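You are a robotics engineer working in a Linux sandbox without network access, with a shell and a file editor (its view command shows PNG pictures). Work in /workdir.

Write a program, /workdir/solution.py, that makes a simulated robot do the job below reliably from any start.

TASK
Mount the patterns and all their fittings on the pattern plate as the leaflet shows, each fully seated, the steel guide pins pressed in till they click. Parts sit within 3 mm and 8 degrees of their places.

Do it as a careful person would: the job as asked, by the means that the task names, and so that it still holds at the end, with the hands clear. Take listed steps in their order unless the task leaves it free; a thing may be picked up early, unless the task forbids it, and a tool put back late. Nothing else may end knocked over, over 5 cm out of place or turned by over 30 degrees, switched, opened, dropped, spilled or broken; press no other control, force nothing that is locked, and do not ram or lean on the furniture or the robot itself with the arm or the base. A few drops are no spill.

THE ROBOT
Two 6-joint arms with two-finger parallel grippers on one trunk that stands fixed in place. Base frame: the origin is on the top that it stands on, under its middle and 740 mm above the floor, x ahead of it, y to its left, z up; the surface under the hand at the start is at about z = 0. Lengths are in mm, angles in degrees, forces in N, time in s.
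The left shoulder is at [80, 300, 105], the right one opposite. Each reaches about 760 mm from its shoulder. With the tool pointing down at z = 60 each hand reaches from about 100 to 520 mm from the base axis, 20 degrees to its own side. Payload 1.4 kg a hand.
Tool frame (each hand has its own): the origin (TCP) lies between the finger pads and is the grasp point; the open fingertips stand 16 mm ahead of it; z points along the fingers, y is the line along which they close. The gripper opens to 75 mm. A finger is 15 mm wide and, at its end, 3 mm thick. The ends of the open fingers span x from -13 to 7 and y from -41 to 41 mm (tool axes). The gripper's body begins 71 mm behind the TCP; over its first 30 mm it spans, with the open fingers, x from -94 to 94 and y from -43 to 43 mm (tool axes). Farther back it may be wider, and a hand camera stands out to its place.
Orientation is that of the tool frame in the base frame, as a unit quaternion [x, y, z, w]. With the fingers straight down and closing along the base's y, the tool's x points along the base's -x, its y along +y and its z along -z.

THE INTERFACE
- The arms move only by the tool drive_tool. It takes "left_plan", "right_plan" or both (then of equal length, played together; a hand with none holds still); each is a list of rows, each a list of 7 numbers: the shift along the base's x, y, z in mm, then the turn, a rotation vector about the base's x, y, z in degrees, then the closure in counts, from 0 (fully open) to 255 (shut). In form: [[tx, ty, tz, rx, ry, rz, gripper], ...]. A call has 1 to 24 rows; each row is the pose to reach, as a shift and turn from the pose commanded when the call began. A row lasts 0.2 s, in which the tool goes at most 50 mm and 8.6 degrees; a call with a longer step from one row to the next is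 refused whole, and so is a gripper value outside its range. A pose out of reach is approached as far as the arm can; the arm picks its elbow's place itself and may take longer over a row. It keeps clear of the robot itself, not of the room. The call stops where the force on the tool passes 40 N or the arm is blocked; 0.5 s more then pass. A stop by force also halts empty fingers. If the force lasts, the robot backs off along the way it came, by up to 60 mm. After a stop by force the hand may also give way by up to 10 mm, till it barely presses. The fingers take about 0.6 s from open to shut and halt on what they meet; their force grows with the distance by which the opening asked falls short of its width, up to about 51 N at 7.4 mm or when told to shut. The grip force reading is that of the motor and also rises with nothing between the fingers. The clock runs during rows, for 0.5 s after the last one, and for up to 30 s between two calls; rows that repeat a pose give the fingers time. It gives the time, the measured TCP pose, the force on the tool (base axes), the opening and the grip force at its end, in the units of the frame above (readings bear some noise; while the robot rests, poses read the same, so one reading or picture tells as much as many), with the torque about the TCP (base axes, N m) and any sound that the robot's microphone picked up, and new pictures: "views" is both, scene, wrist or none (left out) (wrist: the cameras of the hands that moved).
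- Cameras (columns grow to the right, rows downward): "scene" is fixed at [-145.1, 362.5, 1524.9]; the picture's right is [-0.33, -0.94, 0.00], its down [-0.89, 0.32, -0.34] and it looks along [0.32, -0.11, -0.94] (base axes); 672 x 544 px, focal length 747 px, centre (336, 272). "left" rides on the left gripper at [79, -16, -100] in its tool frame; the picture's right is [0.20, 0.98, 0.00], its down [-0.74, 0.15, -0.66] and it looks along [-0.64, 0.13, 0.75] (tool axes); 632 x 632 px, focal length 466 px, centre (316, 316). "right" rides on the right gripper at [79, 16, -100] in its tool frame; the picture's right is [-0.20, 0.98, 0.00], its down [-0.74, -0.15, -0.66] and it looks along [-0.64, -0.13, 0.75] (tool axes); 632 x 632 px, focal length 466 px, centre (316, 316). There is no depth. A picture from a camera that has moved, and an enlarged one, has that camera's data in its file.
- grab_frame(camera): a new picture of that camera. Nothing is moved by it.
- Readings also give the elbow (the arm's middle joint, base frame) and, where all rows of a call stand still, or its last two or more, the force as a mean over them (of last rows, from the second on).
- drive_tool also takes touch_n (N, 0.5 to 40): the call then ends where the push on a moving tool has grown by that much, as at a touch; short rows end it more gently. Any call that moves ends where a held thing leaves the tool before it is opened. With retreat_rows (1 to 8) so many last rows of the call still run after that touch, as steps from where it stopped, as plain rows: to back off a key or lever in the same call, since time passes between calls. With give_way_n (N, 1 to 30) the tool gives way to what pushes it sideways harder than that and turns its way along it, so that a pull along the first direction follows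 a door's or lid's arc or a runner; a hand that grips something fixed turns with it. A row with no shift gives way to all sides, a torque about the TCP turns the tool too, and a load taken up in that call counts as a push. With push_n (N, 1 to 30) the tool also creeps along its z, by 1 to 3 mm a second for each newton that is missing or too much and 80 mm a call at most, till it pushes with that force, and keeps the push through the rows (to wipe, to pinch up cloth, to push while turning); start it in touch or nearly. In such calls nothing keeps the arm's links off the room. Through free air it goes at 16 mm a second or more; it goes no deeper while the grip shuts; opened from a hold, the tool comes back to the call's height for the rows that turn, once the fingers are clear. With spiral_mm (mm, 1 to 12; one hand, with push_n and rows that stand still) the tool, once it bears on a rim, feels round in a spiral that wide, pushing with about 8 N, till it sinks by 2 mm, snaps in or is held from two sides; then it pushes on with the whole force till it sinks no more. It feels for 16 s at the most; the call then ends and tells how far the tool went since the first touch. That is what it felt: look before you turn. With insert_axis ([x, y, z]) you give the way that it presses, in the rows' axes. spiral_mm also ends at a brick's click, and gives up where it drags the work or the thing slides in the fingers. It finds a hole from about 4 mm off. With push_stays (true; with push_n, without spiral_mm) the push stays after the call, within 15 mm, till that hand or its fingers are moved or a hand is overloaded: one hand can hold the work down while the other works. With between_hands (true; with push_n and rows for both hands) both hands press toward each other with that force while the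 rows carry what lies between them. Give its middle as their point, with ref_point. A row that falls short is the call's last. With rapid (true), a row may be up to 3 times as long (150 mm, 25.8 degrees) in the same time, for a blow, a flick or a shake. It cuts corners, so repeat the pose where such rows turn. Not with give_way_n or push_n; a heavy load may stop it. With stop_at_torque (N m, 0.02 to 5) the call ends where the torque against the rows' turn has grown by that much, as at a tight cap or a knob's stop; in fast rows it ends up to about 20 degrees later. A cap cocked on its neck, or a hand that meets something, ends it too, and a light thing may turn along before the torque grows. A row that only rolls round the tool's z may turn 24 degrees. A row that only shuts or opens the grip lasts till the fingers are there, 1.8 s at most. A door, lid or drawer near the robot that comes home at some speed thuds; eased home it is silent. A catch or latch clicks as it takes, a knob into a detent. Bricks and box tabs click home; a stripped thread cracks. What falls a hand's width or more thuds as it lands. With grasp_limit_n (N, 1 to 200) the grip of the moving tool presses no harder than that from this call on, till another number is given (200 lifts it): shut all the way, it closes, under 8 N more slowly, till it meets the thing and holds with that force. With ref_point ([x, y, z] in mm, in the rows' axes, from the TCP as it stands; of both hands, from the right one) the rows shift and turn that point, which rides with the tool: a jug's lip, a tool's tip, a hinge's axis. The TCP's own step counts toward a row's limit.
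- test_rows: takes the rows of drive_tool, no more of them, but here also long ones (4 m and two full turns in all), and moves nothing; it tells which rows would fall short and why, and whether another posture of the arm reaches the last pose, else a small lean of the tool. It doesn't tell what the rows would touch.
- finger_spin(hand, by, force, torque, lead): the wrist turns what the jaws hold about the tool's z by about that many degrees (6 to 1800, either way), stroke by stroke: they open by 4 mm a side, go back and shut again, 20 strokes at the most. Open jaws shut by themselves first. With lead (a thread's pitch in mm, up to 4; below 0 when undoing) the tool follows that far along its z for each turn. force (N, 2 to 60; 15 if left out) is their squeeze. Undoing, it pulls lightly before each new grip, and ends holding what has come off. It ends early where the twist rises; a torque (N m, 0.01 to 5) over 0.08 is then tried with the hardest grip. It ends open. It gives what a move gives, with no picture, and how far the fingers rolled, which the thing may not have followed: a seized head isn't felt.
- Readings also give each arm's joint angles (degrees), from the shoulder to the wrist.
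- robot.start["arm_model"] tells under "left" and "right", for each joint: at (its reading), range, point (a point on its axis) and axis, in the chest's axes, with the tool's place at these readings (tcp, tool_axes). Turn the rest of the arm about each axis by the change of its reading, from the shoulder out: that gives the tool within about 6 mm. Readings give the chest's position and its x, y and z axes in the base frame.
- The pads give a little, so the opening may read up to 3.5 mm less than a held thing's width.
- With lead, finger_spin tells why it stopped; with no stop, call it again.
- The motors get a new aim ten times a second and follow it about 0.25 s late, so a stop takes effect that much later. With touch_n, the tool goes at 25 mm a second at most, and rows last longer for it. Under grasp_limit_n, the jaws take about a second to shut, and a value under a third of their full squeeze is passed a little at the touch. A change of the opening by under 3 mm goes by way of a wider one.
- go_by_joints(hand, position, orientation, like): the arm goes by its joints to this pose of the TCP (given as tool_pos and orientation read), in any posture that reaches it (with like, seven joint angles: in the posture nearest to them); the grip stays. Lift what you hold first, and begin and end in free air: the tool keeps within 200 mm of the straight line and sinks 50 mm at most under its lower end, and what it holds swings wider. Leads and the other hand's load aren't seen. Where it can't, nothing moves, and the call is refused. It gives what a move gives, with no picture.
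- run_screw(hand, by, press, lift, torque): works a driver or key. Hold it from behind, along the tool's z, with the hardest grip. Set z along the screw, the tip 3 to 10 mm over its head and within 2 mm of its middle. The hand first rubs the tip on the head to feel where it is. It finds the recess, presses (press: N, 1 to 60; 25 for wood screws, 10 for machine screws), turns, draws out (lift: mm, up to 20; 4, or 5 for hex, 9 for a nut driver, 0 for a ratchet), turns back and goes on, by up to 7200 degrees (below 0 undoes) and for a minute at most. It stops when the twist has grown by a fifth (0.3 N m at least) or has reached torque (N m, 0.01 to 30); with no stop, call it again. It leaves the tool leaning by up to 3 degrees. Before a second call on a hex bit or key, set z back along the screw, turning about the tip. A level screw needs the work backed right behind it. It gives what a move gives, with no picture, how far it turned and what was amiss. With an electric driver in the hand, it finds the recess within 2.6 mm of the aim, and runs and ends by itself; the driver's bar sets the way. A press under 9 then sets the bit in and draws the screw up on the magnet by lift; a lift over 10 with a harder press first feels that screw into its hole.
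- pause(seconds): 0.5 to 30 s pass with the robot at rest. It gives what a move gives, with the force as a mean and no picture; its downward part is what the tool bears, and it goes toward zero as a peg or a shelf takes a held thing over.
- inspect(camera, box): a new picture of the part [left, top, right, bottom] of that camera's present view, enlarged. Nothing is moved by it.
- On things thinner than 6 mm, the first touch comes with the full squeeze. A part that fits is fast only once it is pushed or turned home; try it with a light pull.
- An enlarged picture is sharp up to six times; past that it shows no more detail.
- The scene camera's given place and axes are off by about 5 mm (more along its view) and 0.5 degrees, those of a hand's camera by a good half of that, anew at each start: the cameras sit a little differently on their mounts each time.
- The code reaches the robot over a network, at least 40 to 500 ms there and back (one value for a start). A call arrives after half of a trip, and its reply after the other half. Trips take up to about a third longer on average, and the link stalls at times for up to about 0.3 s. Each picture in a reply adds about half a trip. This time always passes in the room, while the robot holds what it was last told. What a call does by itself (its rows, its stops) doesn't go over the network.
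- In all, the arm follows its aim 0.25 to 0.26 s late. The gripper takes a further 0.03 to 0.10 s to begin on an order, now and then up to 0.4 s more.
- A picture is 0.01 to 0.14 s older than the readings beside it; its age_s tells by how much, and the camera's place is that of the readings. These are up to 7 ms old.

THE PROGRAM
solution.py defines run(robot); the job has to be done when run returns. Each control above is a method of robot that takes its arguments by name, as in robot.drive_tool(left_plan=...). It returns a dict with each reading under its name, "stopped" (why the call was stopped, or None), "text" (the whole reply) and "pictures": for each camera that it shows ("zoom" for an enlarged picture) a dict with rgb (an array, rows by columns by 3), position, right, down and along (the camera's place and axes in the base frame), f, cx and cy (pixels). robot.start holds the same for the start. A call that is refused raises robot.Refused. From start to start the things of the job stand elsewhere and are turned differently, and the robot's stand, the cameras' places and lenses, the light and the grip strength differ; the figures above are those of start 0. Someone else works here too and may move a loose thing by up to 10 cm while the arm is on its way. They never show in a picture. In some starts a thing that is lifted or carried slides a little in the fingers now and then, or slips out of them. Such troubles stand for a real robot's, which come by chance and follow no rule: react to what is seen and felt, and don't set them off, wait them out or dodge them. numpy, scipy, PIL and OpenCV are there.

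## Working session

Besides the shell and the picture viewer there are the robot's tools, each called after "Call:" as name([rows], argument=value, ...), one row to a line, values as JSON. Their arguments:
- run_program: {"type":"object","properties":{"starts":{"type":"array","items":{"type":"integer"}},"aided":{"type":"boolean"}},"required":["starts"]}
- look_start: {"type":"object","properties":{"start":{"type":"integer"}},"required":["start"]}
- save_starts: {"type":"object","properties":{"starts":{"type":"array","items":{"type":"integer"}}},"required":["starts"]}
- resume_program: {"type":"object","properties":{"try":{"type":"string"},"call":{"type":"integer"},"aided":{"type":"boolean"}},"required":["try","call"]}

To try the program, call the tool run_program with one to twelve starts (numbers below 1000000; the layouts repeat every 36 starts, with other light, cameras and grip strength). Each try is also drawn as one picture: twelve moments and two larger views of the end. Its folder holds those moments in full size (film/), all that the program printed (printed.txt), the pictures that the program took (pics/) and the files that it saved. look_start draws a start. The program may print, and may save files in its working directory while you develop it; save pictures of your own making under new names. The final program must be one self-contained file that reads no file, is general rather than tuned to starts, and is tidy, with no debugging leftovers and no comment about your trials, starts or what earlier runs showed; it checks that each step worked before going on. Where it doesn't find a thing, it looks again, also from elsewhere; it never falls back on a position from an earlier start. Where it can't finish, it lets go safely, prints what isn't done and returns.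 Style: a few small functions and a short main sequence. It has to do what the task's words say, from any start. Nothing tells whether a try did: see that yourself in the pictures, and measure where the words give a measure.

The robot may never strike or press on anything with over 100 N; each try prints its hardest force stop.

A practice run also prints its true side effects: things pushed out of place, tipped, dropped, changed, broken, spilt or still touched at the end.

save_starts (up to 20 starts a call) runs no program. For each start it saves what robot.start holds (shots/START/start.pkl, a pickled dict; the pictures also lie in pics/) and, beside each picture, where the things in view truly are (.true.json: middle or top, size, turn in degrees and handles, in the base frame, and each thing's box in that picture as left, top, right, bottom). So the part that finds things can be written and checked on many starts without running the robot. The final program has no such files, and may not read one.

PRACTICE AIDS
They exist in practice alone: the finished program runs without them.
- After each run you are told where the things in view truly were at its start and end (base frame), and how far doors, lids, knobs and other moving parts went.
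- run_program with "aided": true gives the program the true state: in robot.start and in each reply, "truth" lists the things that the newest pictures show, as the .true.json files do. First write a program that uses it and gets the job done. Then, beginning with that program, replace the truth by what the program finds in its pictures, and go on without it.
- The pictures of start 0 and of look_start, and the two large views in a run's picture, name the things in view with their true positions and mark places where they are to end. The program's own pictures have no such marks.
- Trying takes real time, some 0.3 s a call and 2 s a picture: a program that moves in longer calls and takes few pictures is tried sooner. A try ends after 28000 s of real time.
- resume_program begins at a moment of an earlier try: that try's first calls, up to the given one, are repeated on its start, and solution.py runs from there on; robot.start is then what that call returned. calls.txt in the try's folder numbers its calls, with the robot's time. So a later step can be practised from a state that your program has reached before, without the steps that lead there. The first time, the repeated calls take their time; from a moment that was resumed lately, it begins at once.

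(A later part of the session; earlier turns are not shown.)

```bash
cd /workdir; cat src/h_plan.py src/j_main.py
```

```text
# ---------------------------------------------------------------- planning

PAD = np.array([-2, 0, 10])  # the middle of the fingertips' pads
ALL_ROUND = range(0, 360, 15)
TILTS = [-90, -60, -50, -45, *range(-40, 41, 10), 45, 50, 55, 60, 75, 90]
FROM_THE_PEG = [-135, -120, -105, 105, 120, 135]  # more tilts, for a pin that lies pointing away
SPARE = 14  # by how much the fingers open beyond what they take
HOVER = 45

# Where a part may be taken, the best first: x of the place, width, heights of the fingertips, headings of the hand,
# shifts along the heading.
GRIPS = {
    "sprue base": [(0, 46, (6, 9, 12), ALL_ROUND, (0,))],
    "runner bar": [(6, 18, (6, 9), (180,), (0, -14, 14, -40, 40)), (6, 18, (6, 9), (0,), (0, -14, 14, -40, 40)),
                   (53.5, 34, (6, 9, 12), ALL_ROUND, (0,))],
    "gate block": [(0, 18, (6, 8, 10), (90, 270), (0, -2, 2, -4, 4)), (0, 26, (4, 7, 9), (0, 180), (0, -3, 3))],
    "flange pattern": [(0, 38, (20, 22), ALL_ROUND, (0,)), (0, 52, (6,), (0, 180), (0,))],
    "wheel pattern": [(0, 56, (8, 12, 15), ALL_ROUND, (0,))],
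    "bearing pattern": [(0, 30, (26, 33), (0, 180), (0,)), (0, 48, (22, 24), (90, 270), (0,))],
    "lever pattern": [(-22.5, 34, (19.5, 21), ALL_ROUND, (0,))],
    "core print": [(0, 22, (13, 16, 19), ALL_ROUND, (0, -4, 4))],
    "sprue pin": [(0, 24, (38, 50, 27, 63), ALL_ROUND, (0, -4, 4))],
    "riser pin": [(0, 28, (28, 37, 20), ALL_ROUND, (0, -4, 4))],
    "guide pin": [(0, 16, (27, 36, 20), ALL_ROUND, (0, -4, 4))],
}


@dataclass
class Grasps:
    tools: np.ndarray  # the tool's poses in the part's frame
    holds: np.ndarray  # the same once the fingers, if they came askew, have squared the part
    askew: np.ndarray
    widths: np.ndarray
    openings: np.ndarray
    drawbacks: np.ndarray
    family: np.ndarray  # the same for grasps that the part's symmetry makes alike


@cache
def grasps(kind):
    shape, rows = SHAPES[kind], []
    for k, (x, width, heights, headings, shifts) in enumerate(GRIPS[kind]):
        for variant, (height, shift, tilt) in enumerate(product(heights, shifts, TILTS + FROM_THE_PEG * (shape.peg > 0))):
            drawback = 2 * k + 0.4 * heights.index(height) + 0.25 * shifts.index(shift) + (shift / 25) ** 2
            for heading, askew in product(headings, (0, -18, 18, -32, 32) if 30 <= abs(tilt) <= 50 and headings is not ALL_ROUND else (0,)):
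                rows.append((x, height, shift, heading, askew, tilt, width, drawback + abs(askew) / 2,
                             (k * 1000 + variant) * 360 + heading % (shape.symmetry or 1)))
    x, height, shift, heading, askew, tilt, width, drawback, family = np.array(rows).T
    height = height + abs(rot(Y, tilt)[:, Z]) @ (7, 0, 6)
    pads = np.c_[x, 0 * x, height] + rot(Z, heading)[:, :, X] * shift[:, None]
    tools, holds = (pose(pads, pointing(heading + turn, tilt)) @ pose(-PAD) for turn in (askew, 0))
    opening = np.minimum(width + SPARE + 30 * (askew != 0), WIDE_OPEN)
    itself, free = Room([solid + (0, 0, 200) for solid in shape.solids]), np.ones(len(rows), bool)
    for poses, gaps in ((holds, width + 8), (tools, opening)):
        for w in set(gaps):
            free[gaps == w] &= itself.clear(apply(lifted(poses[gaps == w], 200), np.vstack(gripper_probes(w))), 1)
    return Grasps(*(a[free] for a in (tools, holds, askew != 0, width, opening, drawback)), np.unique(family[free], return_inverse=True)[1])


def hover_height(thing):
    return max(HOVER, thing.corners[:, Z].max() - thing.pose[Z, 3] - 10)


def vouched(arm, way, cost, spare):
    """The costs of some grasps; of those that fold the arm far, only the ones that the robot has vouched for."""
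    folds = fold(way).max(0)
    unsure = np.isfinite(cost) & (folds > SAFE_FOLD)
    sure, answers = np.where(unsure, np.inf, cost), []
    while unsure.any() and cost[unsure].min() < sure.min() + 4 and sum(answers) < 8 and len(answers) < 120:
        k = np.where(unsure, cost, np.inf).argmin()
        answers.append(fine := arm.may_fold(way[::-1, k], spare))
        alike = unsure & (abs(way[0] - way[0, k]).max(1) < 7) & ((folds < folds[k] + 0.5) if fine else (folds > folds[k] - 1))
        sure[alike], unsure[alike] = cost[alike] if fine else np.inf, False
    return vouched(arm, way, cost + 6, 1) if answers and sure.min() == np.inf and spare > 1 else sure


def effort(arm, room, thing, T, which=True, ask=False):
    """How awkward each of the chosen grasps is with the thing at T; infinite where it can't be done."""
    options = grasps(thing.kind)
    cost, tools = np.full(len(options.tools), np.inf), T @ options.tools
    which = which & (abs(tools[:, Z, Y]) < 0.55) & (tools[:, Z, Z] < -0.5)
    tools, openings, askew = tools[which], options.openings[which], options.askew[which]
    way = arm.joints(np.array([arm.above(tools, height) for height in (0, 15, hover_height(replace(thing, pose=T)))]), 3)
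    q = way[0] + 0 * way.sum(0)
    swept = apply(tools[askew] @ inv(options.holds[which][askew]), thing.shape.probes)
    q[np.flatnonzero(askew)[~room.clear(swept * (1, 1, 0) + (0, 0, 9), 6)]] = np.nan
    tight = np.full(len(q), np.inf)
    for opening in set(openings):
        free = (openings == opening) & ~np.isnan(q[:, 0])
        for margin, drawback in ((2, 3), (4, 1.5), (7, 0.5), (12, 0)):
            free[free] = room.admits(arm, q[free], opening, margin, rise=1)
            tight[free] = drawback
    lean = np.degrees(np.arccos(-tools[:, Z, Z].clip(-1, 1)))
    cramped = (1 - arm.leeway(way).min(0) / (20, 20, 35, 15, 25, 18, 30, 10)).clip(0) ** 2 @ (4, 4, 5, 4, 4, 4, 8, 4)
    shunned = sum(4 * np.exp(-norm((q - setting) / (8, 8, 12, 15, 15, 30), axis=1) ** 2) for setting in arm.shunned)
    leaning = (lean / (18 if thing.kind == "guide pin" else 30)) ** 2 + (q[:, 4] / 50) ** 2 + (tools[:, Z, Y] / 0.15) ** 2
    total = np.nan_to_num(tight + cramped + shunned + leaning, nan=np.inf, posinf=np.inf)
    total[(fold(way).max(0) > SAFE_FOLD) & (not ask)] = np.inf
    cost[which] = vouched(arm, way, total + options.drawbacks[which], 2.5) - options.drawbacks[which]
    return cost


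@dataclass
class Move:
    cost: float
    arm: Arm
    grasp: int
    target: np.ndarray  # where the thing goes
    final: bool = False


def best_move(arm, thing, taking, target, placing):
    """The cheapest pair of like grasps for taking a thing and for setting it down at the target."""
    options = grasps(thing.kind)
    placing, cheapest = np.where(options.askew, np.inf, placing), np.full(len(placing), np.inf)
    np.minimum.at(cheapest, options.family, placing)
    total = taking + options.drawbacks + cheapest[options.family]
    take = total.argmin()
    place = np.where(options.family == options.family[take], placing, np.inf).argmin()
    return Move(total[take], arm, take, target @ options.holds[place] @ inv(options.holds[take]))


def kin(kind, cost, most=12):
    """The grasps that are like one of the cheapest."""
    options = grasps(kind)
    ranked = options.family[np.argsort(cost + options.drawbacks)[:np.isfinite(cost).sum()]]
    return np.isin(options.family, list(dict.fromkeys(ranked))[:most])


def waypoints(bench, thing, goal, takers, placers, count=40):
    """Poses on free parts of the table in which a thing may be set down to be taken anew."""
    room, stances = bench.room(without=thing), thing.shape.stances[:1 + (thing.pose[Z, Z] < 0.5)]
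    spots = np.insert(RANDOM.uniform((150, bench.table[0, Y] + 90), (560, bench.table[1, Y] - 90), (3000, 2)), 2, 0, 1)
    poses = pose(spots, rot(Z, RANDOM.uniform(0, 360, len(spots)))) @ np.array(stances)[RANDOM.integers(len(stances), size=len(spots))]
    poses = poses[room.clear(apply(poses, thing.shape.probes) * (1, 1, 0) + (0, 0, 9), 30)]
    strain = sum(np.min([abs(norm(poses[:, :2, 3] - arm.foot[:2, 3], axis=1) - 340).clip(60) for arm in arms or bench.arms], 0)
                 for arms in (takers, placers))
    detour = sum(norm(poses[:, :2, 3] - T[:2, 3], axis=1) for T in (thing.pose, goal))
    return poses[np.argsort(strain + detour / 8 + RANDOM.uniform(0, 100, len(poses)))[:count]]


def plan(bench, thing, goal):
    """The next move that brings a thing to its goal, or to where it can be taken anew."""
    rooms = {arm: bench.room(arm, thing) for arm in bench.arms}
    taking, placing = ({arm: effort(arm, rooms[arm], thing, T, ask=True) for arm in rooms} for T in (thing.pose, lifted(goal, 2)))
    best = min((replace(best_move(arm, thing, taking[arm], goal, placing[arm]), final=True) for arm in rooms), key=lambda m: m.cost)
    if best.cost > 12:
        useful = {arm: kin(thing.kind, taking[arm]) | kin(thing.kind, placing[arm]) for arm in rooms}
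        able = [[arm for arm in rooms if costs[arm].min() < 10] for costs in (taking, placing)]
        for T in waypoints(bench, thing, goal, *able):
            there = {arm: effort(arm, rooms[arm], thing, T, useful[arm]) for arm in rooms}
            first = min((best_move(arm, thing, taking[arm], T, there[arm]) for arm in rooms), key=lambda m: m.cost)
            onward = min(best_move(arm, thing, there[arm], goal, placing[arm]).cost for arm in rooms)
            first.cost += 6 + min(onward, 30 + norm(T[:2, 3] - goal[:2, 3]) / 20)
            best = min(best, first, key=lambda m: m.cost)
    return best


# -------------------------------------------------------------------- task

PATIENCE = 4  # how often the same thing may go wrong with one part
PIN_HOLDERS = [("core print", ("flange pattern", "wheel pattern", "lever pattern")), ("sprue pin", ("sprue base",)),
               ("riser pin", ("runner bar",)), ("guide pin", ("bush",))]


def seats(bench):
    """The leaflet's steps in their order: a kind of part, what takes it, and its pose there."""
    for kind, x, y, turn in RECESSES:
        yield kind, bench.plate, bench.plate.pose @ flat(x, y, RECESS_FLOOR, turn)
    for kind, holders in PIN_HOLDERS:
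        for holder in [thing for thing in bench.mounted if thing.kind in holders]:
            x, z, _ = holder.shape.hole
            yield kind, holder, holder.pose @ flat(x, 0, z - SHAPES[kind].peg)


def filled(bench, kind, goal):
    return any(thing.kind == kind and norm(gap(thing.pose, goal)[:3]) < 10 for thing in bench.mounted)


def put_aside(bench, arm):
    """Set the held thing down on a free part of the table, upright if the hand can."""
    thing, room = arm.held, bench.room(arm, arm.held)
    targets = waypoints(bench, thing, arm.tool(), [arm], [arm], 400)
    turned = pose(R=rot(Z, RANDOM.uniform(-60, 60, len(targets))) @ (arm.tool() @ arm.hold)[:3, :3])
    turned[:, :3, 3] = targets[:, :3, 3] * (1, 1, 0) - apply(turned, thing.shape.corners).min(1) * (0, 0, 1)
    targets = np.vstack([targets, turned])
    low, high = (arm.joints(arm.above(targets @ inv(arm.hold), height), 6) for height in (6, HOVER))
    free = room.admits(arm, low + 0 * high, arm.width + SPARE, 8, rise=0)
    if not free.any():
        raise Failure("there is no place to set it down")
    set_down(bench, arm, targets[free.argmax()])


def free_hands(bench):
    """Get both hands empty and clear of everything."""
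    for arm in bench.arms:
        if arm.held and arm.width < 6:
            bench.forget(arm.held, arm.tool()[:3, 3])
            arm.held = None
        if not arm.held and arm.opening < arm.width + 6:
            arm.grip(min(arm.width + SPARE, WIDE_OPEN))
        if arm.held or arm.tool()[Z, 3] < 100:
            arm.withdraw()
        if arm.held:
            put_aside(bench, arm)


def choose(bench, kind, goal):
    """The nearest loose part of this kind that a hand can take, and its next move."""
    things = sorted((thing for thing in bench.loose() if thing.kind == kind), key=lambda t: norm(t.middle - goal[:3, 3]))
    for thing in things:
        move = plan(bench, thing, goal)
        if move.cost < np.inf:
            return thing, move
    for thing in things:
        bench.forget(thing, thing.middle)
    raise Failure("no hand can take it" if things else "it is nowhere to be seen")


def catch_up(bench, kind, goal):
    """Look for the parts that have strayed; one of this kind that proves to be in its seat stays there."""
    while bench.last_seen:
        search(bench, *bench.last_seen.popitem())
    if not any(thing.kind == kind for thing in bench.loose()):
        search(bench, kind)
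    for thing in bench.loose():
        places = apply(goal, thing.shape.corners)
        if thing.kind == kind and norm(thing.corners[:, None] - places, axis=2).min(1).max() < 7:
            found, thing.pose, thing.floor = thing.pose, goal, goal[Z, 3] + seat_depth(thing) + 1.5
            arm = min(bench.arms, key=lambda arm: arm.strain(thing.middle))
            if seated(bench, thing, close_views(bench, arm, thing), 2):
                bench.mounted.append(thing)
            else:
                thing.pose = found


def advance(bench, kind, holder, goal):
    """Make one move with a part of this kind: into its seat, or to where it can be taken anew."""
    thing, move = choose(bench, kind, goal)
    G = grasps(kind); print(f"  {kind} {thing.middle.round()} up {thing.pose[Z, Z]:.1f} {move.arm.name} c{move.cost:.1f} w{G.widths[move.grasp]} tilt {np.degrees(np.arcsin(-(move.target @ G.holds[move.grasp])[Z, X])):.0f} pad {apply(G.holds[move.grasp], [PAD])[0].round()} final {move.final} {move.target[:2, 3].round()} call {bench.robot.n} q {move.arm.joints(thing.pose @ G.tools[move.grasp], -90).round()}")  #DBG
    arm, grasp = move.arm, grasps(kind).tools[move.grasp]
    arm.shunned.append(arm.joints(thing.pose @ grasp, -90))
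    take(bench, thing, move)
    arm.shunned[-1] = arm.joints(move.target @ grasp, -90)
    if move.final:
        mount(bench, move, holder)
    else:
        set_down(bench, arm, move.target)
    arm.shunned.pop()


def fit_part(bench, kind, holder, goal):
    """Bring a part of this kind to its seat, trying again in other ways when something goes wrong."""
    troubles = Counter()
    for arm in bench.arms:
        arm.shunned = []
    for _ in range(16):
        try:
            free_hands(bench)
            catch_up(bench, kind, goal)
            if not filled(bench, kind, goal):
                advance(bench, kind, holder, goal)
        except Failure as failure:
            print("FAILURE", bench.robot.n, kind, failure)  #DBG
            troubles[str(failure)] += 1
        if filled(bench, kind, goal):
            return
        if max(troubles.values(), default=0) > PATIENCE:
            break
    print(f"A {kind} could not be mounted: {'; '.join(troubles) or 'it stayed out of reach'}.")


def inspect_work(bench):
    """Look at all mounted parts once more; those that have left their seats count as missing."""
    parts = [thing for thing in bench.mounted if thing.kind in WANTED]
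    for arm in bench.arms:
        own = [t for t in parts if norm(t.middle - arm.foot[:3, 3]) < norm(t.middle - bench.other(arm).foot[:3, 3])]
        views = sweep(bench, arm, np.array([t.middle for t in own]), 2, limit=4) if own else []
        for thing in own:
            clear = [view for view in views if showing(view, thing, bench.things) > 0.3]
            if not seated(bench, thing, chain(clear, close_views(bench, arm, thing))):
                print("UNSEATED", bench.robot.n, thing.kind, thing.middle)  #DBG
                bench.mounted.remove(thing)
                bench.forget(thing, thing.middle)


def finish(bench):
    """Leave both hands empty and clear of the work."""
    for _ in range(4):
        try:
            free_hands(bench)
            for arm in bench.arms:
                bench.park(arm)
            return
        except Failure as failure:
            print(f"The hands are not yet clear: {failure}.")


def assemble(bench):
    """Fill the empty seats in the leaflet's order, then check them all."""
    for kind, holder, goal in seats(bench):
        if not filled(bench, kind, goal):
            fit_part(bench, kind, holder, goal)
    finish(bench)
    inspect_work(bench)


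def run(robot):
    bench = Bench(robot)
    try:
        survey(bench)
        for _ in range(2):
            if bench.lacking():
                assemble(bench)
    except (Failure, robot.Refused) as failure:
        print(f"The job had to be broken off: {failure}.")
    finish(bench)
    print("Not mounted: " + ", ".join(bench.lacking().elements()) if bench.lacking() else "All parts are mounted.")
```

```bash
cd /workdir; cat src/i_handle.py
```

```text
# ---------------------------------------------------------------- handling

SLIDES = twist([(x, 0, z, 0, turn, 0) for turn, x, z in product((0, -14, 14), (0, -7, 7), (0, 7, -6))])
FEELERS = [(0, 0), (1.2, 0), (-1.2, 0), (0, 0), (2.5, 0), (-2.5, 0), (0, 1.2), (0, -1.2), (3.8, 0), (-3.8, 0)]  # along and across the hand


def hover(bench, arm, poses):
    """Go to the first of some poses that the arm can reach with room to spare."""
    room, load = bench.room(arm, arm.held), arm.held and apply(arm.hold, arm.held.shape.probes)
    q = arm.joints(np.array(poses), 1)
    q[[fold(setting) > SAFE_FOLD and not arm.may_fold(setting[None], 0.5) for setting in q]] = np.nan
    worth = sum(2 * room.admits(arm, q, arm.opening, margin, load) for margin in (3, 10)) + ~np.isnan(q[:, 0]) + (q[:, 2] > 38)
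    if not worth.any():
        raise Failure("it is out of reach")
    bench.travel(arm, q[worth.argmax()], room)


def approach(bench, thing, move):
    """Bring the open hand over a thing, and measure where the tool has to go to take it."""
    arm, planned, low = move.arm, thing.pose, hover_height(thing)
    grasp = grasps(thing.kind).tools[move.grasp]
    arm.opening = WIDE_OPEN
    for heights in ((low + 50, low + 25, low), (low,)):
        hover(bench, arm, [arm.above(thing.pose @ grasp, height) for height in heights])
        view = bench.look(arm)
        observe(bench, view, thing)
        if thing not in bench.things or norm(thing.corners - apply(planned, thing.shape.corners), axis=1).max() > 14:
            raise Failure("it is not where it was")
    found = best_fit(view, thing, along_sight(view, thing, (0, 4, 8, -4)), (5, 5, 5, 0.5, 0.5, 4), 12, others=bench.things)
    print("    take", untwist(inv(pose(thing.middle)) @ found.move @ pose(thing.middle)), round(found.share, 2), gap(planned, thing.pose))  #DBG
    if found.share < 0.4:
        bench.forget(thing, thing.middle)
        raise Failure("it can't be made out")
    return found.move @ thing.pose @ grasp


def take(bench, thing, move):
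    arm, options, low = move.arm, grasps(thing.kind), hover_height(thing)
    T = approach(bench, thing, move)
    arm.opening = options.openings[move.grasp]
    arm.glide(arm.above(T, low - 25))
    arm.settle(arm.above(T, low - 25), 3)
    arm.glide(arm.above(T, 10))
    arm.settle(T, 1.3)
    arm.taken = arm.hold = inv(arm.tool()) @ T @ inv(options.holds[move.grasp])
    arm.grip(0)
    print("    grip", arm.width, options.widths[move.grasp], gap(T, arm.tool()), arm.reply[arm.name + "_wrist_force"])  #DBG
    if abs(arm.width - options.widths[move.grasp] + 1) > 3.5:
        let_go(arm, options.openings[move.grasp], low)
        raise Failure("the fingers missed it")
    arm.held, arm.proof, thing.floor = thing, 0, -10
    arm.glide(arm.above(T, 15), arm.above(T, low))
    sight_held(bench, bench.look(arm))


def let_go(arm, opening, height):
    T, arm.held = arm.tool(), None
    arm.grip(min(opening, WIDE_OPEN))
    arm.glide(arm.above(T, 15), arm.above(T, height))


def unmoved(bench, view):
    """Whether the held thing has been seen before, and much of its outline is still in the same place."""
    arm = view.arm
    return arm.proof and best_fit(view, arm.held, [arm.tool() @ arm.hold @ inv(arm.held.pose)], [0.1] * 6, 2, others=bench.things).share > 0.6


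def sight_held(bench, view):
    """Measure how the thing lies in the hand; it may have slid since it was taken."""
    arm, thing = view.arm, view.arm.held
    axes, thing.pose = arm.tool() @ pose(PAD), arm.tool() @ arm.taken
    found = best_fit(view, thing, along_sight(view, thing, (0, 3, -3)), (2, 1.5, 2, 1.5, 4, 2), 12, axes, bench.things)
    print("    held", untwist(inv(axes) @ found.move @ axes), found.count, found.misses)  #DBG
    if found.misses > 5 + found.count / 6:
        slides, turn = (SLIDES[:9], 3) if thing.shape.peg else (SLIDES, 8)
        slid = best_fit(view, thing, axes @ slides @ inv(axes), (4, 2, 4, 2, turn, 4), 16, axes, bench.things)
        print("   slid?", bench.robot.n, untwist(inv(axes) @ slid.move @ axes), found.count, found.misses, slid.count, slid.misses)  #DBG
        if slid.share > max(found.share + 0.15, 0.7) and slid.count > found.count + 6 and not unmoved(bench, view):
            found, arm.taken, arm.proof = slid, inv(arm.tool()) @ slid.move @ thing.pose, 0
    if found.share > 0.55 and found.count > 0.7 * arm.proof:
        arm.hold, arm.proof = inv(arm.tool()) @ found.move @ thing.pose, max(found.count, arm.proof)
    thing.pose = arm.tool() @ arm.hold
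    return found.misses < 15 + 2 * found.count


def sight_assembly(bench, view, point):
    """The move from where the plate and its parts are thought to be to where this view has them, if it does."""
    axes = pose(point)
    found = fit(view, bench.mounted, (8, 8, 5, 1, 1, 1.5), 20, axes, bench.things)
    print("    plate", untwist(inv(axes) @ found.move @ axes), round(found.share, 2), found.count, np.sqrt(np.diag(found.spread)))  #DBG
    return found.move if found.share > 0.4 else None


def sight_mounted(bench, view, shift, thing, sigma, reach):
    """Fit a thing on the plate in a view that has the plate moved by shift; its move is told without that shift."""
    others = [replace(t, pose=shift @ t.pose) if t in bench.mounted else t for t in bench.things if t is not thing]
    seen = replace(thing, pose=shift @ thing.pose, floor=thing.floor + (shift @ thing.pose - thing.pose)[Z, 3])
    found = fit(view, [seen], sigma, reach, others=others)
    return replace(found, move=inv(shift) @ found.move @ shift)


def line_up(bench, arm, target, holder):
    """Look, and work out the tool pose at which the held thing is at its target."""
    view = bench.look(arm)
    if not sight_held(bench, view):
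        raise Failure("it can't be made out in the hand")
    shift = sight_assembly(bench, view, target[:3, 3])
    if shift is None:
        raise Failure("the plate can't be made out")
    if holder is not bench.plate:
        found = sight_mounted(bench, view, shift, holder, (0.7, 0.7, 0.3, 0.2, 0.2, 0.5), 5)
        print("    holder", gap(holder.pose, found.move @ holder.pose), round(found.share, 2), found.count)  #DBG
        target = found.move @ target if found.share > 0.5 else target
    return shift @ target @ inv(arm.hold)


def seat_depth(thing):
    return thing.shape.peg or PLATE_TOP - RECESS_FLOOR


def entry_height(bench, thing, target):
    """How high over its target a thing must be to stand clear of its neighbours."""
    if thing.shape.peg:
        return thing.shape.peg
    return -Room([solid for t in bench.mounted for solid in t.solids]).headroom(apply(target, thing.shape.probes), 3, 0)


def press_home(arm, T, point):
    """Push a guide pin ever harder, and tell whether it clicked."""
    for force in (6, 9, 12, 15, 18, 22, 26):
        arm.creep(arm.pressing(T, point, force), 4, 4, 4)
        clicked = any(sound in str(arm.reply.get("heard")) for sound in ("snap", "click"))
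        print("   press", force, gap(T, arm.tool()), arm.reply[arm.name + "_wrist_force"], arm.reply.get("heard"))  #DBG
        if clicked or (force > 10 and gap(T, arm.tool())[Z] > 5):
            break
    arm.creep(arm.pressing(T, point, 2), 6, 4, 4)
    return clicked


def slide_in(arm, T):
    """Dip a runner bar's free end into its groove, lay the bar down, and draw it outward till its eye drops in."""
    seat = T @ arm.hold
    inward, outward = (pose(shift * seat[:3, X]) @ T for shift in (-0.7, 7))
    dipped = seat @ pose(R=rot(Y, -2.5)) @ inv(seat) @ inward
    arm.settle(lifted(dipped, 11.5), 0.8, 2)
    arm.creep(lifted(dipped, 4), 12, 8, 8)
    print("      dip", gap(dipped, arm.tool()))  #DBG
    arm.creep(arm.pressing(inward, seat[:3, 3], 1), 6, 6, 4)
    print("      lay", untwist(inv(seat) @ arm.tool() @ inv(T) @ seat))  #DBG
    arm.creep(arm.pressing(outward, seat[:3, 3], 1), 8, 10, 4)
    print("     draw", untwist(inv(seat) @ arm.tool() @ inv(T) @ seat))  #DBG


def insert(bench, move, holder):
    """Lower the held thing into its seat, feeling round for it if it meets the rim."""
    arm, thing, target = move.arm, move.arm.held, move.target
    depth, entry = seat_depth(thing), entry_height(bench, thing, target)
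    thing.floor = target[Z, 3] + depth + 1.5
    hover(bench, arm, [arm.above(target @ inv(arm.hold), entry + extra, entry + 6) for extra in (30, 45, 65, 18)])
    T = line_up(bench, arm, target, holder)
    arm.glide(lifted(T, entry + 6))
    for ahead, aside in FEELERS:
        arm.settle(lifted(T, entry + 6), 4)
        T = line_up(bench, arm, target, holder)
        T = pose(rot(Z, yaw_of(T)) @ (ahead, aside, 0)) @ T
        e0 = e1 = np.zeros(6)  #DBG
        if thing.kind == "runner bar" and entry < depth + 2:
            slide_in(arm, T)
        else:
            arm.settle(lifted(T, entry + 2.5), 0.8, 2)
            e0 = gap(T, arm.tool())  #DBG
            arm.creep(lifted(T, depth - 4), 12 + (entry - depth) / 3, 8 + int((entry - depth) / 3), 8)
            e1 = gap(T, arm.tool())  #DBG
        arm.creep(arm.pressing(T, target[:3, 3], 2), 4, 4, 6)
        print("   peck", bench.robot.n, round(entry), (ahead, aside), e0[:3], e1[:3], gap(T, arm.tool()), arm.reply[arm.name + "_wrist_force"])  #DBG
        proud = gap(T, arm.tool())[Z]
        if (proud < 8.5 and press_home(arm, T, target[:3, 3])) if thing.kind == "guide pin" else proud < 3.2:
            return
        arm.creep(lifted(T, entry + 3), 6, 2, 6)
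    raise Failure("it does not go into its seat")


def close_views(bench, arm, thing, count=3):
    """Views of a thing from places that show it well."""
    room = bench.room(arm)
    stops = viewpoints(arm, room, [thing.middle], 170, 300, 3000)
    stops = stops[np.argsort(norm(stops - arm.q, axis=1))[:40]]
    worth = [showing(arm.blank_view(q), thing, bench.things) for q in stops]
    yield from views_from(bench, arm, room, stops[np.argsort(worth)[::-1][:count]])


def seated(bench, thing, views, needed=1):
    """Whether a thing is in its seat; views are taken until enough of them clearly show it there."""
    errors = []
    for view in views:
        shift = sight_assembly(bench, view, thing.middle)
        found = shift is not None and sight_mounted(bench, view, shift, thing, (3, 3, 3, 2, 2, 2), 16)
        if found and found.count + found.misses > 7:
            off = apply(found.move, thing.corners) - thing.corners
            rise = off[:, Z].max() - min(off[:, Z].min(), 0)
            errors.append(max(rise, norm(off.mean(0)[:2]) - 0.7) if found.share > 0.5 else 6)
            print("   check", bench.robot.n, thing.kind, untwist(inv(thing.pose) @ found.move @ thing.pose), np.round(errors[-1], 1), found.count, found.misses)  #DBG
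            if len(errors) >= needed and np.median(errors) < 1.5:
                return True
    return np.median(errors) < 3 if errors else needed == 1


def mount(bench, move, holder):
    arm, thing = move.arm, move.arm.held
    insert(bench, move, holder)
    arm.creep(arm.pressing(arm.tool(), move.target[:3, 3], 1), 2, 0, 4)
    thing.pose = move.target
    let_go(arm, grasps(thing.kind).widths[move.grasp] + SPARE, hover_height(thing))
    arm.grip(WIDE_OPEN)
    if not seated(bench, thing, chain([bench.look(arm)], close_views(bench, arm, thing))):
        bench.forget(thing, thing.middle)
        raise Failure("it does not sit in its seat")
    bench.mounted.append(thing)


def set_down(bench, arm, target):
    """Stand the held thing on the table."""
    thing = arm.held
    thing.floor = -10
    hover(bench, arm, [arm.above(target @ inv(arm.hold), height) for height in (HOVER, 60, 80, 30)])
    sight_held(bench, bench.look(arm))
    T = target @ inv(arm.hold)
    arm.glide(arm.above(T, 12))
    arm.settle(arm.above(T, 12), 3)
    for height in (0, -4, -8, -12):
        arm.creep(lifted(T, height), 8)
        print("      down", height, gap(T, arm.tool()), arm.reply[arm.name + "_wrist_force"])  #DBG
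        if gap(T, arm.tool())[Z] > height + 2.5:
            break
    arm.creep(lifted(arm.tool(), -1), 2, 0, 4)
    thing.pose = target
    let_go(arm, arm.width + SPARE, hover_height(thing))
```

```bash
cd /workdir; cat src/f_survey.py
```

```text
# ---------------------------------------------------- calibration and survey

ARM_DOUBT = np.array([8, 8, 4, 1, 1, 2, 0.01, 3, 3, 3, 3, 3, 2.5, 2.5, 4, 0.4, 0.4, 0.4])
UNSEEN = [slab(box(290, 0, 900, 1900), 100)]


@dataclass
class Sighting:
    arm: Arm
    q: np.ndarray
    local: np.ndarray  # the plate's pose in the camera's frame
    weight: np.ndarray


def adjust(arms, plate, sightings):
    """Find the arms' errors and the plate's place that explain all sightings best."""
    q, weights = np.array([s.q for s in sightings]), np.array([s.weight for s in sightings])
    measured, doubt = inv([s.local for s in sightings]), np.r_[ARM_DOUBT, ARM_DOUBT, 30, 30, 10]

    def misfit(x):
        cameras = np.zeros((len(q), 4, 4))
        for k, arm in enumerate(arms):
            own = [s.arm is arm for s in sightings]
            cameras[own] = arm.camera(q[own], x[18 * k:18 * k + 18])
        errors = untwist(measured @ inv(cameras) @ plate.pose @ flat(*x[36:38], 0, x[38]))
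        return np.r_[(weights @ errors[..., None]).ravel(), x / doubt]

    start = np.r_[arms[0].errors, arms[1].errors, 0, 0, 0]
    x = least_squares(misfit, start, x_scale=doubt, loss="soft_l1", f_scale=2.5, max_nfev=12).x
    arms[0].errors, arms[1].errors = x[:18], x[18:36]
    plate.pose = plate.pose @ flat(*x[36:38], 0, x[38])


class Bench:
    """The robot and all that is known of what stands before it."""

    def __init__(self, robot):
        self.robot = robot
        self.arms = [Arm(robot, "left"), Arm(robot, "right")]
        self.plate, self.things, self.mounted, self.sightings, self.unseen = None, [], [], [], UNSEEN
        self.last_seen, first = {}, self.overview(robot.start)
        self.table, self.leaflet = find_table(first), find_leaflet(first)

    def overview(self, reply=None):
        picture = (reply or self.robot.grab_frame(camera="scene"))["pictures"]["scene"]
        return View(picture, camera_pose(picture))

    def walls(self):
        """Walls and other furniture may begin a little beyond the table's far edge and ends."""
        (_, right), (back, left) = self.table
        return [slab(box(x, y, length, width), 2000) for x, y, length, width in
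                ((back + 190, 0, 400, 3000), (300, max(left + 100, 430) + 500, 2000, 1000), (300, min(right - 100, -430) - 500, 2000, 1000))]

    def missing(self):
        return WANTED - Counter(thing.kind for thing in self.things)

    def lacking(self):
        return WANTED - Counter(thing.kind for thing in self.mounted)

    def parts(self):
        return [thing for thing in self.things if thing.kind not in ("plate", "rack")]

    def loose(self):
        return [thing for thing in self.things if thing.kind in WANTED and thing not in self.mounted]

    def forget(self, thing, point):
        """Strike a thing from the list; it is to be sought round the point."""
        self.things.remove(thing)
        self.last_seen[thing.kind] = point * (1, 1, 0)

    def level(self, point):
        """The height of what lies under a point; None where no part can be."""
        low, high = self.table
        if (point[:2] < low - 40).any() or (point[:2] > high + 40).any() or min(norm(point[:2] - a.foot[:2, 3]) for a in self.arms) < 50:
            return None
        boards = [thing for thing in self.things if thing not in self.parts()]
        return PLATE_TOP * any((abs(apply(inv(t.pose), [point])[0]) < t.shape.corners.max(0))[:2].all() for t in boards)

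    def other(self, arm):
        return self.arms[arm is self.arms[0]]

    def room(self, arm=None, without=None):
        """All that an arm must keep clear of, the other arm at its rest included."""
        standing = [solid for thing in self.things if thing is not without for solid in thing.solids]
        idle = self.other(arm).solids(self.other(arm).rest) if arm else []
        return Room(MAST + FEET + SOLES + self.walls() + self.leaflet.solids + self.unseen + standing, idle)

    def travel(self, arm, goal, room=None):
        """Bring an arm to a joint setting, with the other one out of its way."""
        if goal is not arm.rest:
            self.park(self.other(arm))
        load = arm.held and apply(arm.hold, arm.held.shape.probes)
        arm.follow(find_route(arm, room or self.room(arm, arm.held), goal, load))

    def park(self, arm):
        if abs(arm.rest - arm.q).max() > 8:
            self.travel(arm, arm.rest)

    def choose_rest(self, arm, swings):
        """Let the arm rest folded up, swung outward by the first of these angles for which there is room."""
        options = FOLDED + np.outer(swings, (arm.side, 0, 0, 0, 0, 0))
        arm.rest = options[np.append(Room(self.walls()).admits(arm, options[:-1], WIDE_OPEN, 25), True).argmax()]

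    def look(self, arm):
        idle = self.other(arm)
        return arm.look(MAST + FEET + idle.solids(idle.q))


def viewpoints(arm, room, targets, near, far, count=8000):
    """Joint settings in free air from which the hand's camera looks at one of the targets."""
    distance, heading, dip, roll, aside = RANDOM.uniform((near, 0, 35, 0, -12), (far, 360, 88, 360, 12), (count, 5)).T
    sight = pose(RANDOM.choice(targets, count), rot(Z, heading) @ rot(Y, 90 + dip) @ rot(Z, roll))
    cameras = sight @ pose(np.outer(distance, (0, 0, -1)), rot(Y, aside) @ rot(X, -16))
    q = arm.joints(cameras @ inv(arm.mount @ twist(arm.errors[12:])))
    q = q[(abs(q[:, 0]) < 120) & (q[:, 1] > -40) & (q[:, 2] > 38) & (q[:, 3] > -20) & (abs(q[:, 4]) < 70) & (fold(q) < SAFE_FOLD)]
    return q[room.admits(arm, q, WIDE_OPEN, 25)]


def sees(view, cameras, points, border_px):
    """For each pose of a view's camera and each point, the distance at which it is seen; else infinity."""
    mask = cv2.erode(view.open, np.ones((2 * border_px, 2 * border_px)), borderValue=0)
    local = apply(inv(cameras), points)
    distance = norm(local, axis=-1)
    steep = cameras[..., None, Z, 3] - points[:, Z] > 0.42 * distance
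    return np.where((read(mask, view.pixels(local)) > 0) & (local[..., Z] > 60) & steep, distance, np.inf)


def clarity(view, cameras, points):
    return np.clip((700 - sees(view, cameras, points, 20)) / 250, 0, 1)


def tour(start, stops):
    """The stops in an order that keeps the moves short."""
    stops = list(stops)
    while stops:
        start = stops.pop(int(np.argmin([norm((stop - start) * (2, 1, 1, 1, 1, 1)) for stop in stops])))
        yield start


def sight_plate(view, plate, swing):
    """Fit the plate in a view whose camera may be turned by up to swing degrees from where it is thought."""
    turns = grid(*[(-swing, swing, swing / 8)] * 2, (-swing, swing, swing / 3))
    poses = view.camera @ twist(np.c_[0 * turns, turns]) @ inv(view.camera) @ plate.pose
    rough = Thing("plate", poses[recess_match(view, poses).argmax()])
    found = fit(view, [rough], (20, 20, 20, 4, 4, 4), 16, rough.pose)
    if found.share < 0.6 or found.count < 150:
        return None
    local = inv(view.camera) @ found.move @ rough.pose
    unsteady = untwist(inv(local) @ twist(np.diag([0.25] * 3 + [0.05] * 3)) @ local)
    return Sighting(view.arm, view.q, local, np.linalg.cholesky(inv(4 * found.spread + unsteady.T @ unsteady)).T)


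def views_from(bench, arm, room, stops):
    """A view from each of the stops that the arm can get to."""
    for q in stops:
        try:
            bench.travel(arm, q, room)
        except Failure:
            continue
        yield bench.look(arm)


def calibrate(bench, arm, count=10):
    """Look at the plate from many postures, and learn from that where the arm truly is."""
    room, done, views = bench.room(arm), [], []
    edge = apply(bench.plate.pose, RECESS_EDGE[::10])
    stops = viewpoints(arm, room, edge, 200, 520, 24000)
    distance = sees(arm.blank_view(arm.q), arm.camera(stops), edge, 40)
    worth = (350 / np.maximum(distance, 350)).mean(1)
    stops = stops[np.argsort(-worth)[:len(stops) // 3]]
    chosen = [stops[0]]
    while len(chosen) < count:
        chosen.append(stops[norm((stops[:, None] - chosen) * (1.5, 1.5, 1, 1, 0.7, 0.5), axis=2).min(1).argmax()])
    for view in views_from(bench, arm, room, tour(chosen[0], chosen)):
        views.append(view)
        seen = sight_plate(view, bench.plate, 11 if len(done) < 4 else 5)
        if seen:
            done.append(seen)
            adjust(bench.arms, bench.plate, bench.sightings + done)
    bench.sightings += done
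    for view in views:
        view.camera = arm.camera(view.q)
    return views


def sweep(bench, arm, places, times, earlier=(), limit=12):
    """Views that, with the earlier ones, show each of the places several times and from different sides."""
    room, wanted, chosen = bench.room(arm), np.full(len(places), float(times)), []
    for view in earlier:
        wanted = np.maximum(wanted - clarity(view, view.camera, places), 0)
    stops = viewpoints(arm, room, places[wanted >= np.median(wanted)], 260, 520, 12000)
    if not len(stops):
        return []
    cameras = arm.camera(stops)
    worth = clarity(arm.blank_view(arm.q), cameras, places)
    while len(chosen) < limit:
        gain = np.minimum(worth, wanted) @ wanted ** 2
        best = gain.argmax()
        if gain[best] < 0.01 * len(places):
            break
        chosen.append(stops[best])
        wanted = np.maximum(wanted - worth[best], 0)
        worth *= np.clip(norm(cameras[:, :3, 3] - cameras[best, :3, 3], axis=1) / 120, 0, 1)[:, None] ** 0.3
    return list(views_from(bench, arm, room, tour(arm.q, chosen)))


def territory(bench, arm):
    """Places on the table that this arm is to search."""
    low, high = bench.table
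    places = np.insert(grid((low[X] + 20, high[X] - 60, 30), (low[Y] + 40, high[Y] - 40, 30)), 2, 20, 1)
    own, other = (norm(places[:, :2] - a.foot[:2, 3], axis=1) for a in (arm, bench.other(arm)))
    return places[(own > 70) & (own < 740) & (own < other + 60)]
```

```bash
cd /workdir; cat src/g_find.py
```

```text
# ------------------------------------------------------- finding the parts

BEARINGS = RING[::2, :2]
RESTING = (12, 12, 2, 1.5, 1.5, 12)  # how far a guess at a resting thing may be off
TUMBLED = (5, 5, 5, 8, 8, 8)  # one at a thing that may lie anyhow
STILL = (1, 1, 0.5, 0.3, 0.3, 0.3)  # and a pose that is only being checked


def cleaned(mask, size):
    return cv2.morphologyEx(mask.astype(np.uint8), cv2.MORPH_OPEN, np.ones((size, size)))


def colour_masks(view):
    """Masks of what stands out from the table, each with the colours that a part there may have."""
    r, g, b = np.moveaxis(np.log(view.rgb + 8), -1, 0)
    red, gold = r - g, g - b
    table = ((view.open > 0) & (abs(red + gold - 0.5) < 0.3) & (abs(red - gold) < 0.2))[::4, ::4]
    red0, gold0, light0 = (np.median(np.append(a[::4, ::4][table], usual)) for a, usual in ((red, 0.22), (gold, 0.22), (r, 5)))
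    grey = (red + gold < (red0 + gold0) / 2) & (red + gold > -0.5) & (red > -0.3)
    masks = [(red - red0 > 0.25, ["red"]), ((gold - gold0 > 0.25) & (abs(red - red0) < 0.3), ["yellow"]),
             ((red < -0.3) & (gold > 0), ["green"]), ((red + gold < -0.5) & (gold < 0), ["blue"]),
             (grey, ["black", "steel"]), (grey & (r < light0 - 0.5), ["black"])]
    return [(cleaned(mask & view.open, 3), colours) for mask, colours in masks]


def patches(view):
    """The outline of each patch that the view shows whole, with the colours that a part there may have."""
    inner = cv2.erode(view.open, np.ones((5, 5)), borderValue=0)
    for mask, colours in colour_masks(view):
        for contour in cv2.findContours(mask, cv2.RETR_EXTERNAL, cv2.CHAIN_APPROX_NONE)[0]:
            outline = contour[:, 0].astype(float)
            if len(outline) > 12 and read(inner, outline).mean() > 0.85:
                yield outline, colours


def covered(view, things):
    return view.paint(np.zeros_like(view.open), [solid for thing in things for solid in thing.solids], 1, 4)


def match_outline(view, outline, points, stance, level, turns):
    """The resting pose in which the points cover the outline best, and by how many mm they miss it."""
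    reach = (outline @ BEARINGS.T).max(0) + 0.5
    anchor = apply(stance, points).mean(0)
    uv = np.tile(outline.mean(0), (len(turns), 1))
    for _ in range(3):
        places = view.ground(uv, level + anchor[Z])
        poses = pose(places, rot(Z, turns)) @ pose(-anchor) @ stance
        miss = reach - (view.project(apply(poses, points)) @ BEARINGS.T).max(1)
        uv += 2 * miss @ BEARINGS / len(BEARINGS)
    miss = np.sqrt((miss ** 2).mean(1)) * view.local(places)[:, Z] / view.focal
    return poses[miss.argmin()], miss.min()


def guesses(bench, view, outline, kinds):
    """Things that would look like the outline, the likeliest first."""
    found = []
    for kind in kinds:
        shape = SHAPES[kind]
        for lying, stance in enumerate(shape.stances):
            turns = np.arange(0, 360 if lying else shape.symmetry or 1, 6)
            cap = shape.corners[shape.corners[:, Z] > 2 * shape.centre[Z] - 1]
            for points in [shape.corners] + [cap] * (shape.colour in ("steel", "black") and not lying):
                for level in (0, PLATE_TOP):
                    sunk = shape.peg * (level > 0 and not lying)
                    T, miss = match_outline(view, outline, points, stance, level - sunk, turns)
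                    thing = Thing(kind, T, level if sunk else -10)
                    if miss < (9 if lying and shape.colour == "steel" else 5) and bench.level(thing.middle) == level:
                        found.append((miss, thing))
    return [thing for _, thing in sorted(found, key=lambda entry: entry[0])[:3]]


def showing(view, thing, others):
    """How much of a thing a view shows."""
    if view.local(thing.middle)[Z] < 60:
        return 0
    uv = view.project(thing.corners)
    return read(view.open, uv).mean() > 0.4 and (read(unhidden(view, thing, others), uv) == 2).mean()


def confirm(thing, views, others=(), reach=10, sigma=RESTING):
    """Move a thing, in the ways it may be far off, to where the nearest views show it, and score how well they agree."""
    nearest = sorted(views, key=lambda view: norm(view.local(thing.middle)))
    fits = [fit(view, [thing], sigma, reach, others=others) for view in islice((v for v in nearest if showing(v, thing, others) > 0.7), 4)]
    thing.score = sum(found.share for found in fits) / (len(fits) + 0.25)
    fits = [found for found in fits if found.share > 0.5]
    if fits and sigma is not STILL:
        axes, free, step = pose(thing.middle), np.greater(sigma, 3), np.zeros(6)
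        weights = np.array([inv(found.spread + np.eye(6))[free][:, free] for found in fits])
        moves = np.array([untwist(inv(axes) @ found.move @ axes)[free] for found in fits])
        step[free] = np.linalg.solve(weights.sum(0), np.einsum("nij,nj->i", weights, moves))
        thing.pose = axes @ twist(step) @ inv(axes) @ thing.pose
    return thing


def overlap(a, b):
    """Whether the centre of one thing lies within the other."""
    return any(outside(t.corners[hull(t.corners[:, :2])], other.middle[None])[0] < 2 for t, other in ((a, b), (b, a)))


def identify(bench, views):
    """Add the parts that the views show and that are not yet known."""
    found, parts = [], bench.parts()
    for view in views:
        known = parts + [t for t in found if t.score > 0.7]
        taken = covered(view, known + [bench.leaflet])
        for outline, colours in patches(view):
            if read(taken, outline).mean() < 0.6:
                options = guesses(bench, view, outline, [kind for kind in WANTED if SHAPES[kind].colour in colours])
                found += [confirm(thing, views, known) for thing in options]
    for thing in sorted(found, key=lambda t: -t.score):
        if thing.score > (0.58 if thing.kind in bench.missing() else 0.68) and not any(overlap(thing, t) for t in parts):
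            parts.append(thing)
            bench.things.append(thing)
            if len(views) < 20: print("    new", thing.kind, thing.middle, round(thing.score, 2), round(thing.pose[Z, Z], 1))  #DBG


def observe(bench, view, wanted=None):
    """Bring the loose parts up to date with a close view."""
    for thing in bench.loose():
        if thing is not view.arm.held and norm(view.local(thing.middle)) < 350 and showing(view, thing, bench.things) > 0.7:
            seen = confirm(replace(thing), [view], [t for t in bench.things if t is not thing], 16)
            if seen.score > 0.4:
                thing.pose = seen.pose
            elif thing is wanted or sum(t.kind == thing.kind for t in bench.things) > WANTED[thing.kind]:
                print("    gone", thing.kind, thing.middle, round(seen.score, 2))  #DBG
                bench.forget(thing, thing.middle)
    identify(bench, [view])


def traces(bench, view):
    """Masks of a view: the patches of edges that nothing known explains, and the bare table or plate."""
    (front, right), (back, left) = bench.table + [[20], [-20]]
    plain = view.paint(np.zeros_like(view.open), [np.array(block((front, back), (right, left), 0), float)], 1)
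    view.paint(plain, [solid for thing in bench.things if thing is not bench.plate for solid in thing.solids] + SOLES, 0, 6)
    view.paint(plain, bench.leaflet.solids + MAST + [apply(bench.plate.pose, LETTERING)], 0, 12)
    for edge, depth in ((RECESS_EDGE, PLATE_TOP - RECESS_FLOOR), (PLATE_RIM, PLATE_TOP)):
        for ends in view.project(apply(bench.plate.pose, edge[:, None] - [(0, 0, 0), (0, 0, depth)])).clip(-999, 1999):
            cv2.line(plain, *ends.astype(int), 0, 13)
    plain &= cv2.erode(view.open, np.ones((9, 9)))
    light = cv2.GaussianBlur(np.log(view.rgb + 30), (0, 0), 1.2)
    sharp = cleaned(plain & (norm(np.dstack(np.gradient(light, axis=(0, 1))), axis=2) > 0.035), 2)
    joined, fresh = cv2.morphologyEx(sharp, cv2.MORPH_CLOSE, np.ones((21, 21))), np.zeros_like(plain)
    for contour in cv2.findContours(joined, cv2.RETR_EXTERNAL, cv2.CHAIN_APPROX_SIMPLE)[0]:
        middle, size, _ = cv2.minAreaRect(contour)
        if (min(size) - 4) * view.local(view.ground(middle, 10))[Z] / view.focal > 11:
            cv2.fillConvexPoly(fresh, cv2.convexHull(contour), 1)
    return cv2.erode(fresh, np.ones((3, 3))), plain > (joined | fresh)


def stray_spots(bench, views, places):
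    """The middles of the spaces round the places that several views show filled by something unknown, the surest first."""
    points = places[:, None] + grid((-10, 10, 10), (-10, 10, 10), (-12, 44, 8))
    votes = sum(read(np.subtract(*traces(bench, view), dtype=np.float32), view.project(points))
                * (view.local(points)[..., Z] > 60) for view in views) + np.zeros(points.shape[:2])
    free = Room(MAST + FEET + [solid for thing in bench.things for solid in thing.solids]).clear(points[:, :, None], 2, 0)
    points, votes, spots = points[free & (votes >= 2)], votes[free & (votes >= 2)], []
    while len(votes):
        near = norm((points - points[votes.argmax()])[:, :2], axis=1) < 60
        spots.append((votes[near].sum(), np.average(points[near], 0, (votes[near] / votes.max()) ** 4)))
        points, votes = points[~near], votes[~near]
    print("    spots", [(int(n), p.round().tolist()) for n, p in sorted(spots, key=lambda entry: -entry[0])[:5]])  #DBG
    return [spot for support, spot in sorted(spots, key=lambda entry: -entry[0]) if support > 15]


def tumbled_poses(views, masks, shape, spot):
    """The poses in which a part best fills the unexplained patches round a spot without sticking out of them."""
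    points, clues = shape.corners[::1 + len(shape.corners) // 70] - shape.centre, []
    for view, (fresh, bare) in zip(views, masks):
        scale, uv = view.local(spot)[Z] / view.focal, np.argwhere(fresh)[:, ::-1]
        uv = uv[norm(uv - view.project(spot), axis=1) * scale < norm(points, axis=1).max() + 15]
        depth = cv2.distanceTransform(bare.astype(np.uint8), cv2.DIST_L2, 3)
        clues.append((view, scale, (uv @ BEARINGS.T).max(0, initial=-1e4), depth * scale))

    def misfit(poses):
        corners = apply(poses, points)
        total = (-corners[..., Z].min(1)).clip(0)
        for view, scale, reach, depth in clues:
            uv = view.project(corners)
            total += ((reach - (uv @ BEARINGS.T).max(1)) * scale).clip(0, 8).mean(1) + 3 * read(depth, uv).clip(0, 8).mean(1)
        return total

    poses = pose(spot, twist(RANDOM.normal(0, 50, (1500, 6)) * (1, 1, 1, 1, 1, 0))[:, :3, :3] @ rot(Z, RANDOM.uniform(0, 360, 1500)))
    poses = poses[np.argsort(misfit(poses))]
    for count, size in zip(np.geomspace(250, 6, 30).astype(int), np.geomspace(1, 0.08, 30)):
        steps = twist(RANDOM.normal(0, size, (count, 1500 // count, 6)) * (7, 7, 7, 15, 15, 15))
        steps[:, 0] = np.eye(4)
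        tries = poses[:count, None] @ steps
        costs = misfit(tries.reshape(-1, 4, 4)).reshape(count, -1)
        poses = tries[np.arange(count), costs.argmin(1)][np.argsort(costs.min(1))]
    return poses @ pose(-shape.centre)


def make_out(bench, views, spot):
    """The missing part that the views show best at a spot, however it lies."""
    masks = [traces(bench, view) for view in views]
    floor = max(bench.level(spot + 20 * way) or 0 for way in RING[::9]) - 1.5
    found = [Thing(kind, T, floor) for kind in bench.missing() for T in tumbled_poses(views, masks, SHAPES[kind], spot)]
    for thing, (reach, sigma) in product(found, ((10, TUMBLED), (6, TUMBLED), (4, STILL))):
        confirm(thing, views, bench.things, reach, sigma)
    print("FALLEN", bench.robot.n, spot, [(t.kind[:5], t.middle.round().tolist(), t.pose[:3, Z].round(2).tolist(), round(float(t.score), 2)) for t in sorted(found, key=lambda t: -t.score)[:3]])  #DBG
    return max(found, key=lambda thing: thing.score)


def examine(bench, arm, spot):
    """Look at a spot from all round, and add the part that is there."""
    missing, views = bench.missing(), sweep(bench, arm, spot[None], 6, limit=6)
    for view in views:
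        known = fit(view, [bench.plate] + bench.parts(), (4, 4, 3, 1, 1, 1), 16, pose(spot), bench.things)
        print("    examine", spot.round(), untwist(inv(pose(spot)) @ known.move @ pose(spot)), known.count, known.misses)  #DBG
        view.camera = inv(known.move) @ view.camera if known.share > 0.5 and known.count > 40 else view.camera
    identify(bench, views)
    if bench.missing() == missing:
        for spot in stray_spots(bench, views, spot * (1, 1, 0) + grid((-30, 30, 30), (-30, 30, 30), (20, 20, 1)))[:1]:
            thing = make_out(bench, views, spot)
            bench.things += [thing] * int(thing.score > 0.4)


def search(bench, kind, near=None, views=()):
    """Look for a part that is missing: round the place where it was, or else all over the table."""
    views, examined = list(views), []
    for radius, arm in product((np.inf,) if near is None else (50, 140, 260), sorted(bench.arms, key=lambda a: a.strain(near))):
        places = territory(bench, arm)
        places = places if near is None else places[norm(places - near, axis=1) < radius]
        if len(places) and kind in bench.missing():
            bench.unseen = UNSEEN
            more = sweep(bench, arm, places, 3, views, 8)
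            identify(bench, more)
            views += more
            for spot in stray_spots(bench, views, places)[:3] if kind in bench.missing() else ():
                if kind in bench.missing() and all(norm(spot - other) > 40 for other in examined):
                    examined.append(spot)
                    examine(bench, min(bench.arms, key=lambda a: a.strain(spot)), spot)
            bench.unseen = []


def locate_plate(bench):
    """Find the plate with the fixed camera, swinging the arms aside where they hide it."""
    plates = [find_plate(bench.overview(bench.robot.start))]
    for swings in ((70, 35, 0), (0,), (105, 50), (35, 0)):
        for arm in bench.arms:
            bench.choose_rest(arm, swings)
            bench.park(arm)
        plates.append(find_plate(bench.overview()))
        if max(plate.score for plate in plates) > 0.22:
            break
    for arm in bench.arms:
        bench.choose_rest(arm, (70, 35, 0))
    return max(plates, key=lambda plate: plate.score)


def survey(bench):
    """Learn where the arms truly are, and where everything stands."""
    for arm in bench.arms:
        arm.follow(arm.q + (TUCKED - arm.q) * (0, 0.5, 0.5, 0.5, 0, 0))
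    bench.plate = plate = locate_plate(bench)
    leaflet, views = inv(plate.pose) @ bench.leaflet.pose, []
    for arm in bench.arms:
        views += calibrate(bench, arm)
        bench.leaflet.pose = plate.pose @ leaflet
        views += sweep(bench, arm, territory(bench, arm), 3, [view for view in views if view.arm is arm])
    for view in views:
        view.camera = view.arm.camera(view.q)
    bench.mounted = [plate] + [Thing("bush", plate.pose @ flat(x, y, PLATE_TOP), PLATE_TOP) for x, y in BUSHES]
    bench.things = bench.mounted + find_rack(bench, views)
    identify(bench, views[::-1])
    bench.unseen = []
    for kind in bench.missing():
        search(bench, kind, views=views)


def find_rack(bench, views):
    """The rack, as the brightest patch of wood in a map put together from the views."""
    places = np.stack(np.broadcast_arrays(np.arange(-150, 900, 4)[:, None], np.arange(-950, 950, 4), RACK_TOP), -1)
    total, count = np.zeros((2, *places.shape[:2]))
    for view in views:
        r, g, b = np.moveaxis(np.log(view.rgb + 8), -1, 0)
        wood = (view.open > 0) & (r - b > 0.2) & (r - g < 0.4) & (g - b < 0.7)
        if wood.any():
            uv, local = view.project(places), view.local(places)
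            weight = read(wood.astype(np.uint8), uv) * (local[..., Z] > 60) / norm(local, axis=2) ** 2
            total += weight * (read(g, uv) - np.percentile(g[wood], 35) > 0.25)
            count += weight
    bright = cleaned(total > 0.6 * count + 1e-7, 7)
    options = []
    for contour in cv2.findContours(bright, cv2.RETR_EXTERNAL, cv2.CHAIN_APPROX_NONE)[0]:
        (x, y), size, turn = cv2.minAreaRect(places[contour[:, 0, 1], contour[:, 0, 0], :2].astype(np.float32))
        options.append((norm(np.sort(size) - (122, 253)), flat(x, y, 0, turn + 90 * (size[0] < size[1]))))
    return [Thing("rack", T, score=miss) for miss, T in sorted(options, key=lambda option: option[0])[:1] if miss < 80]
```

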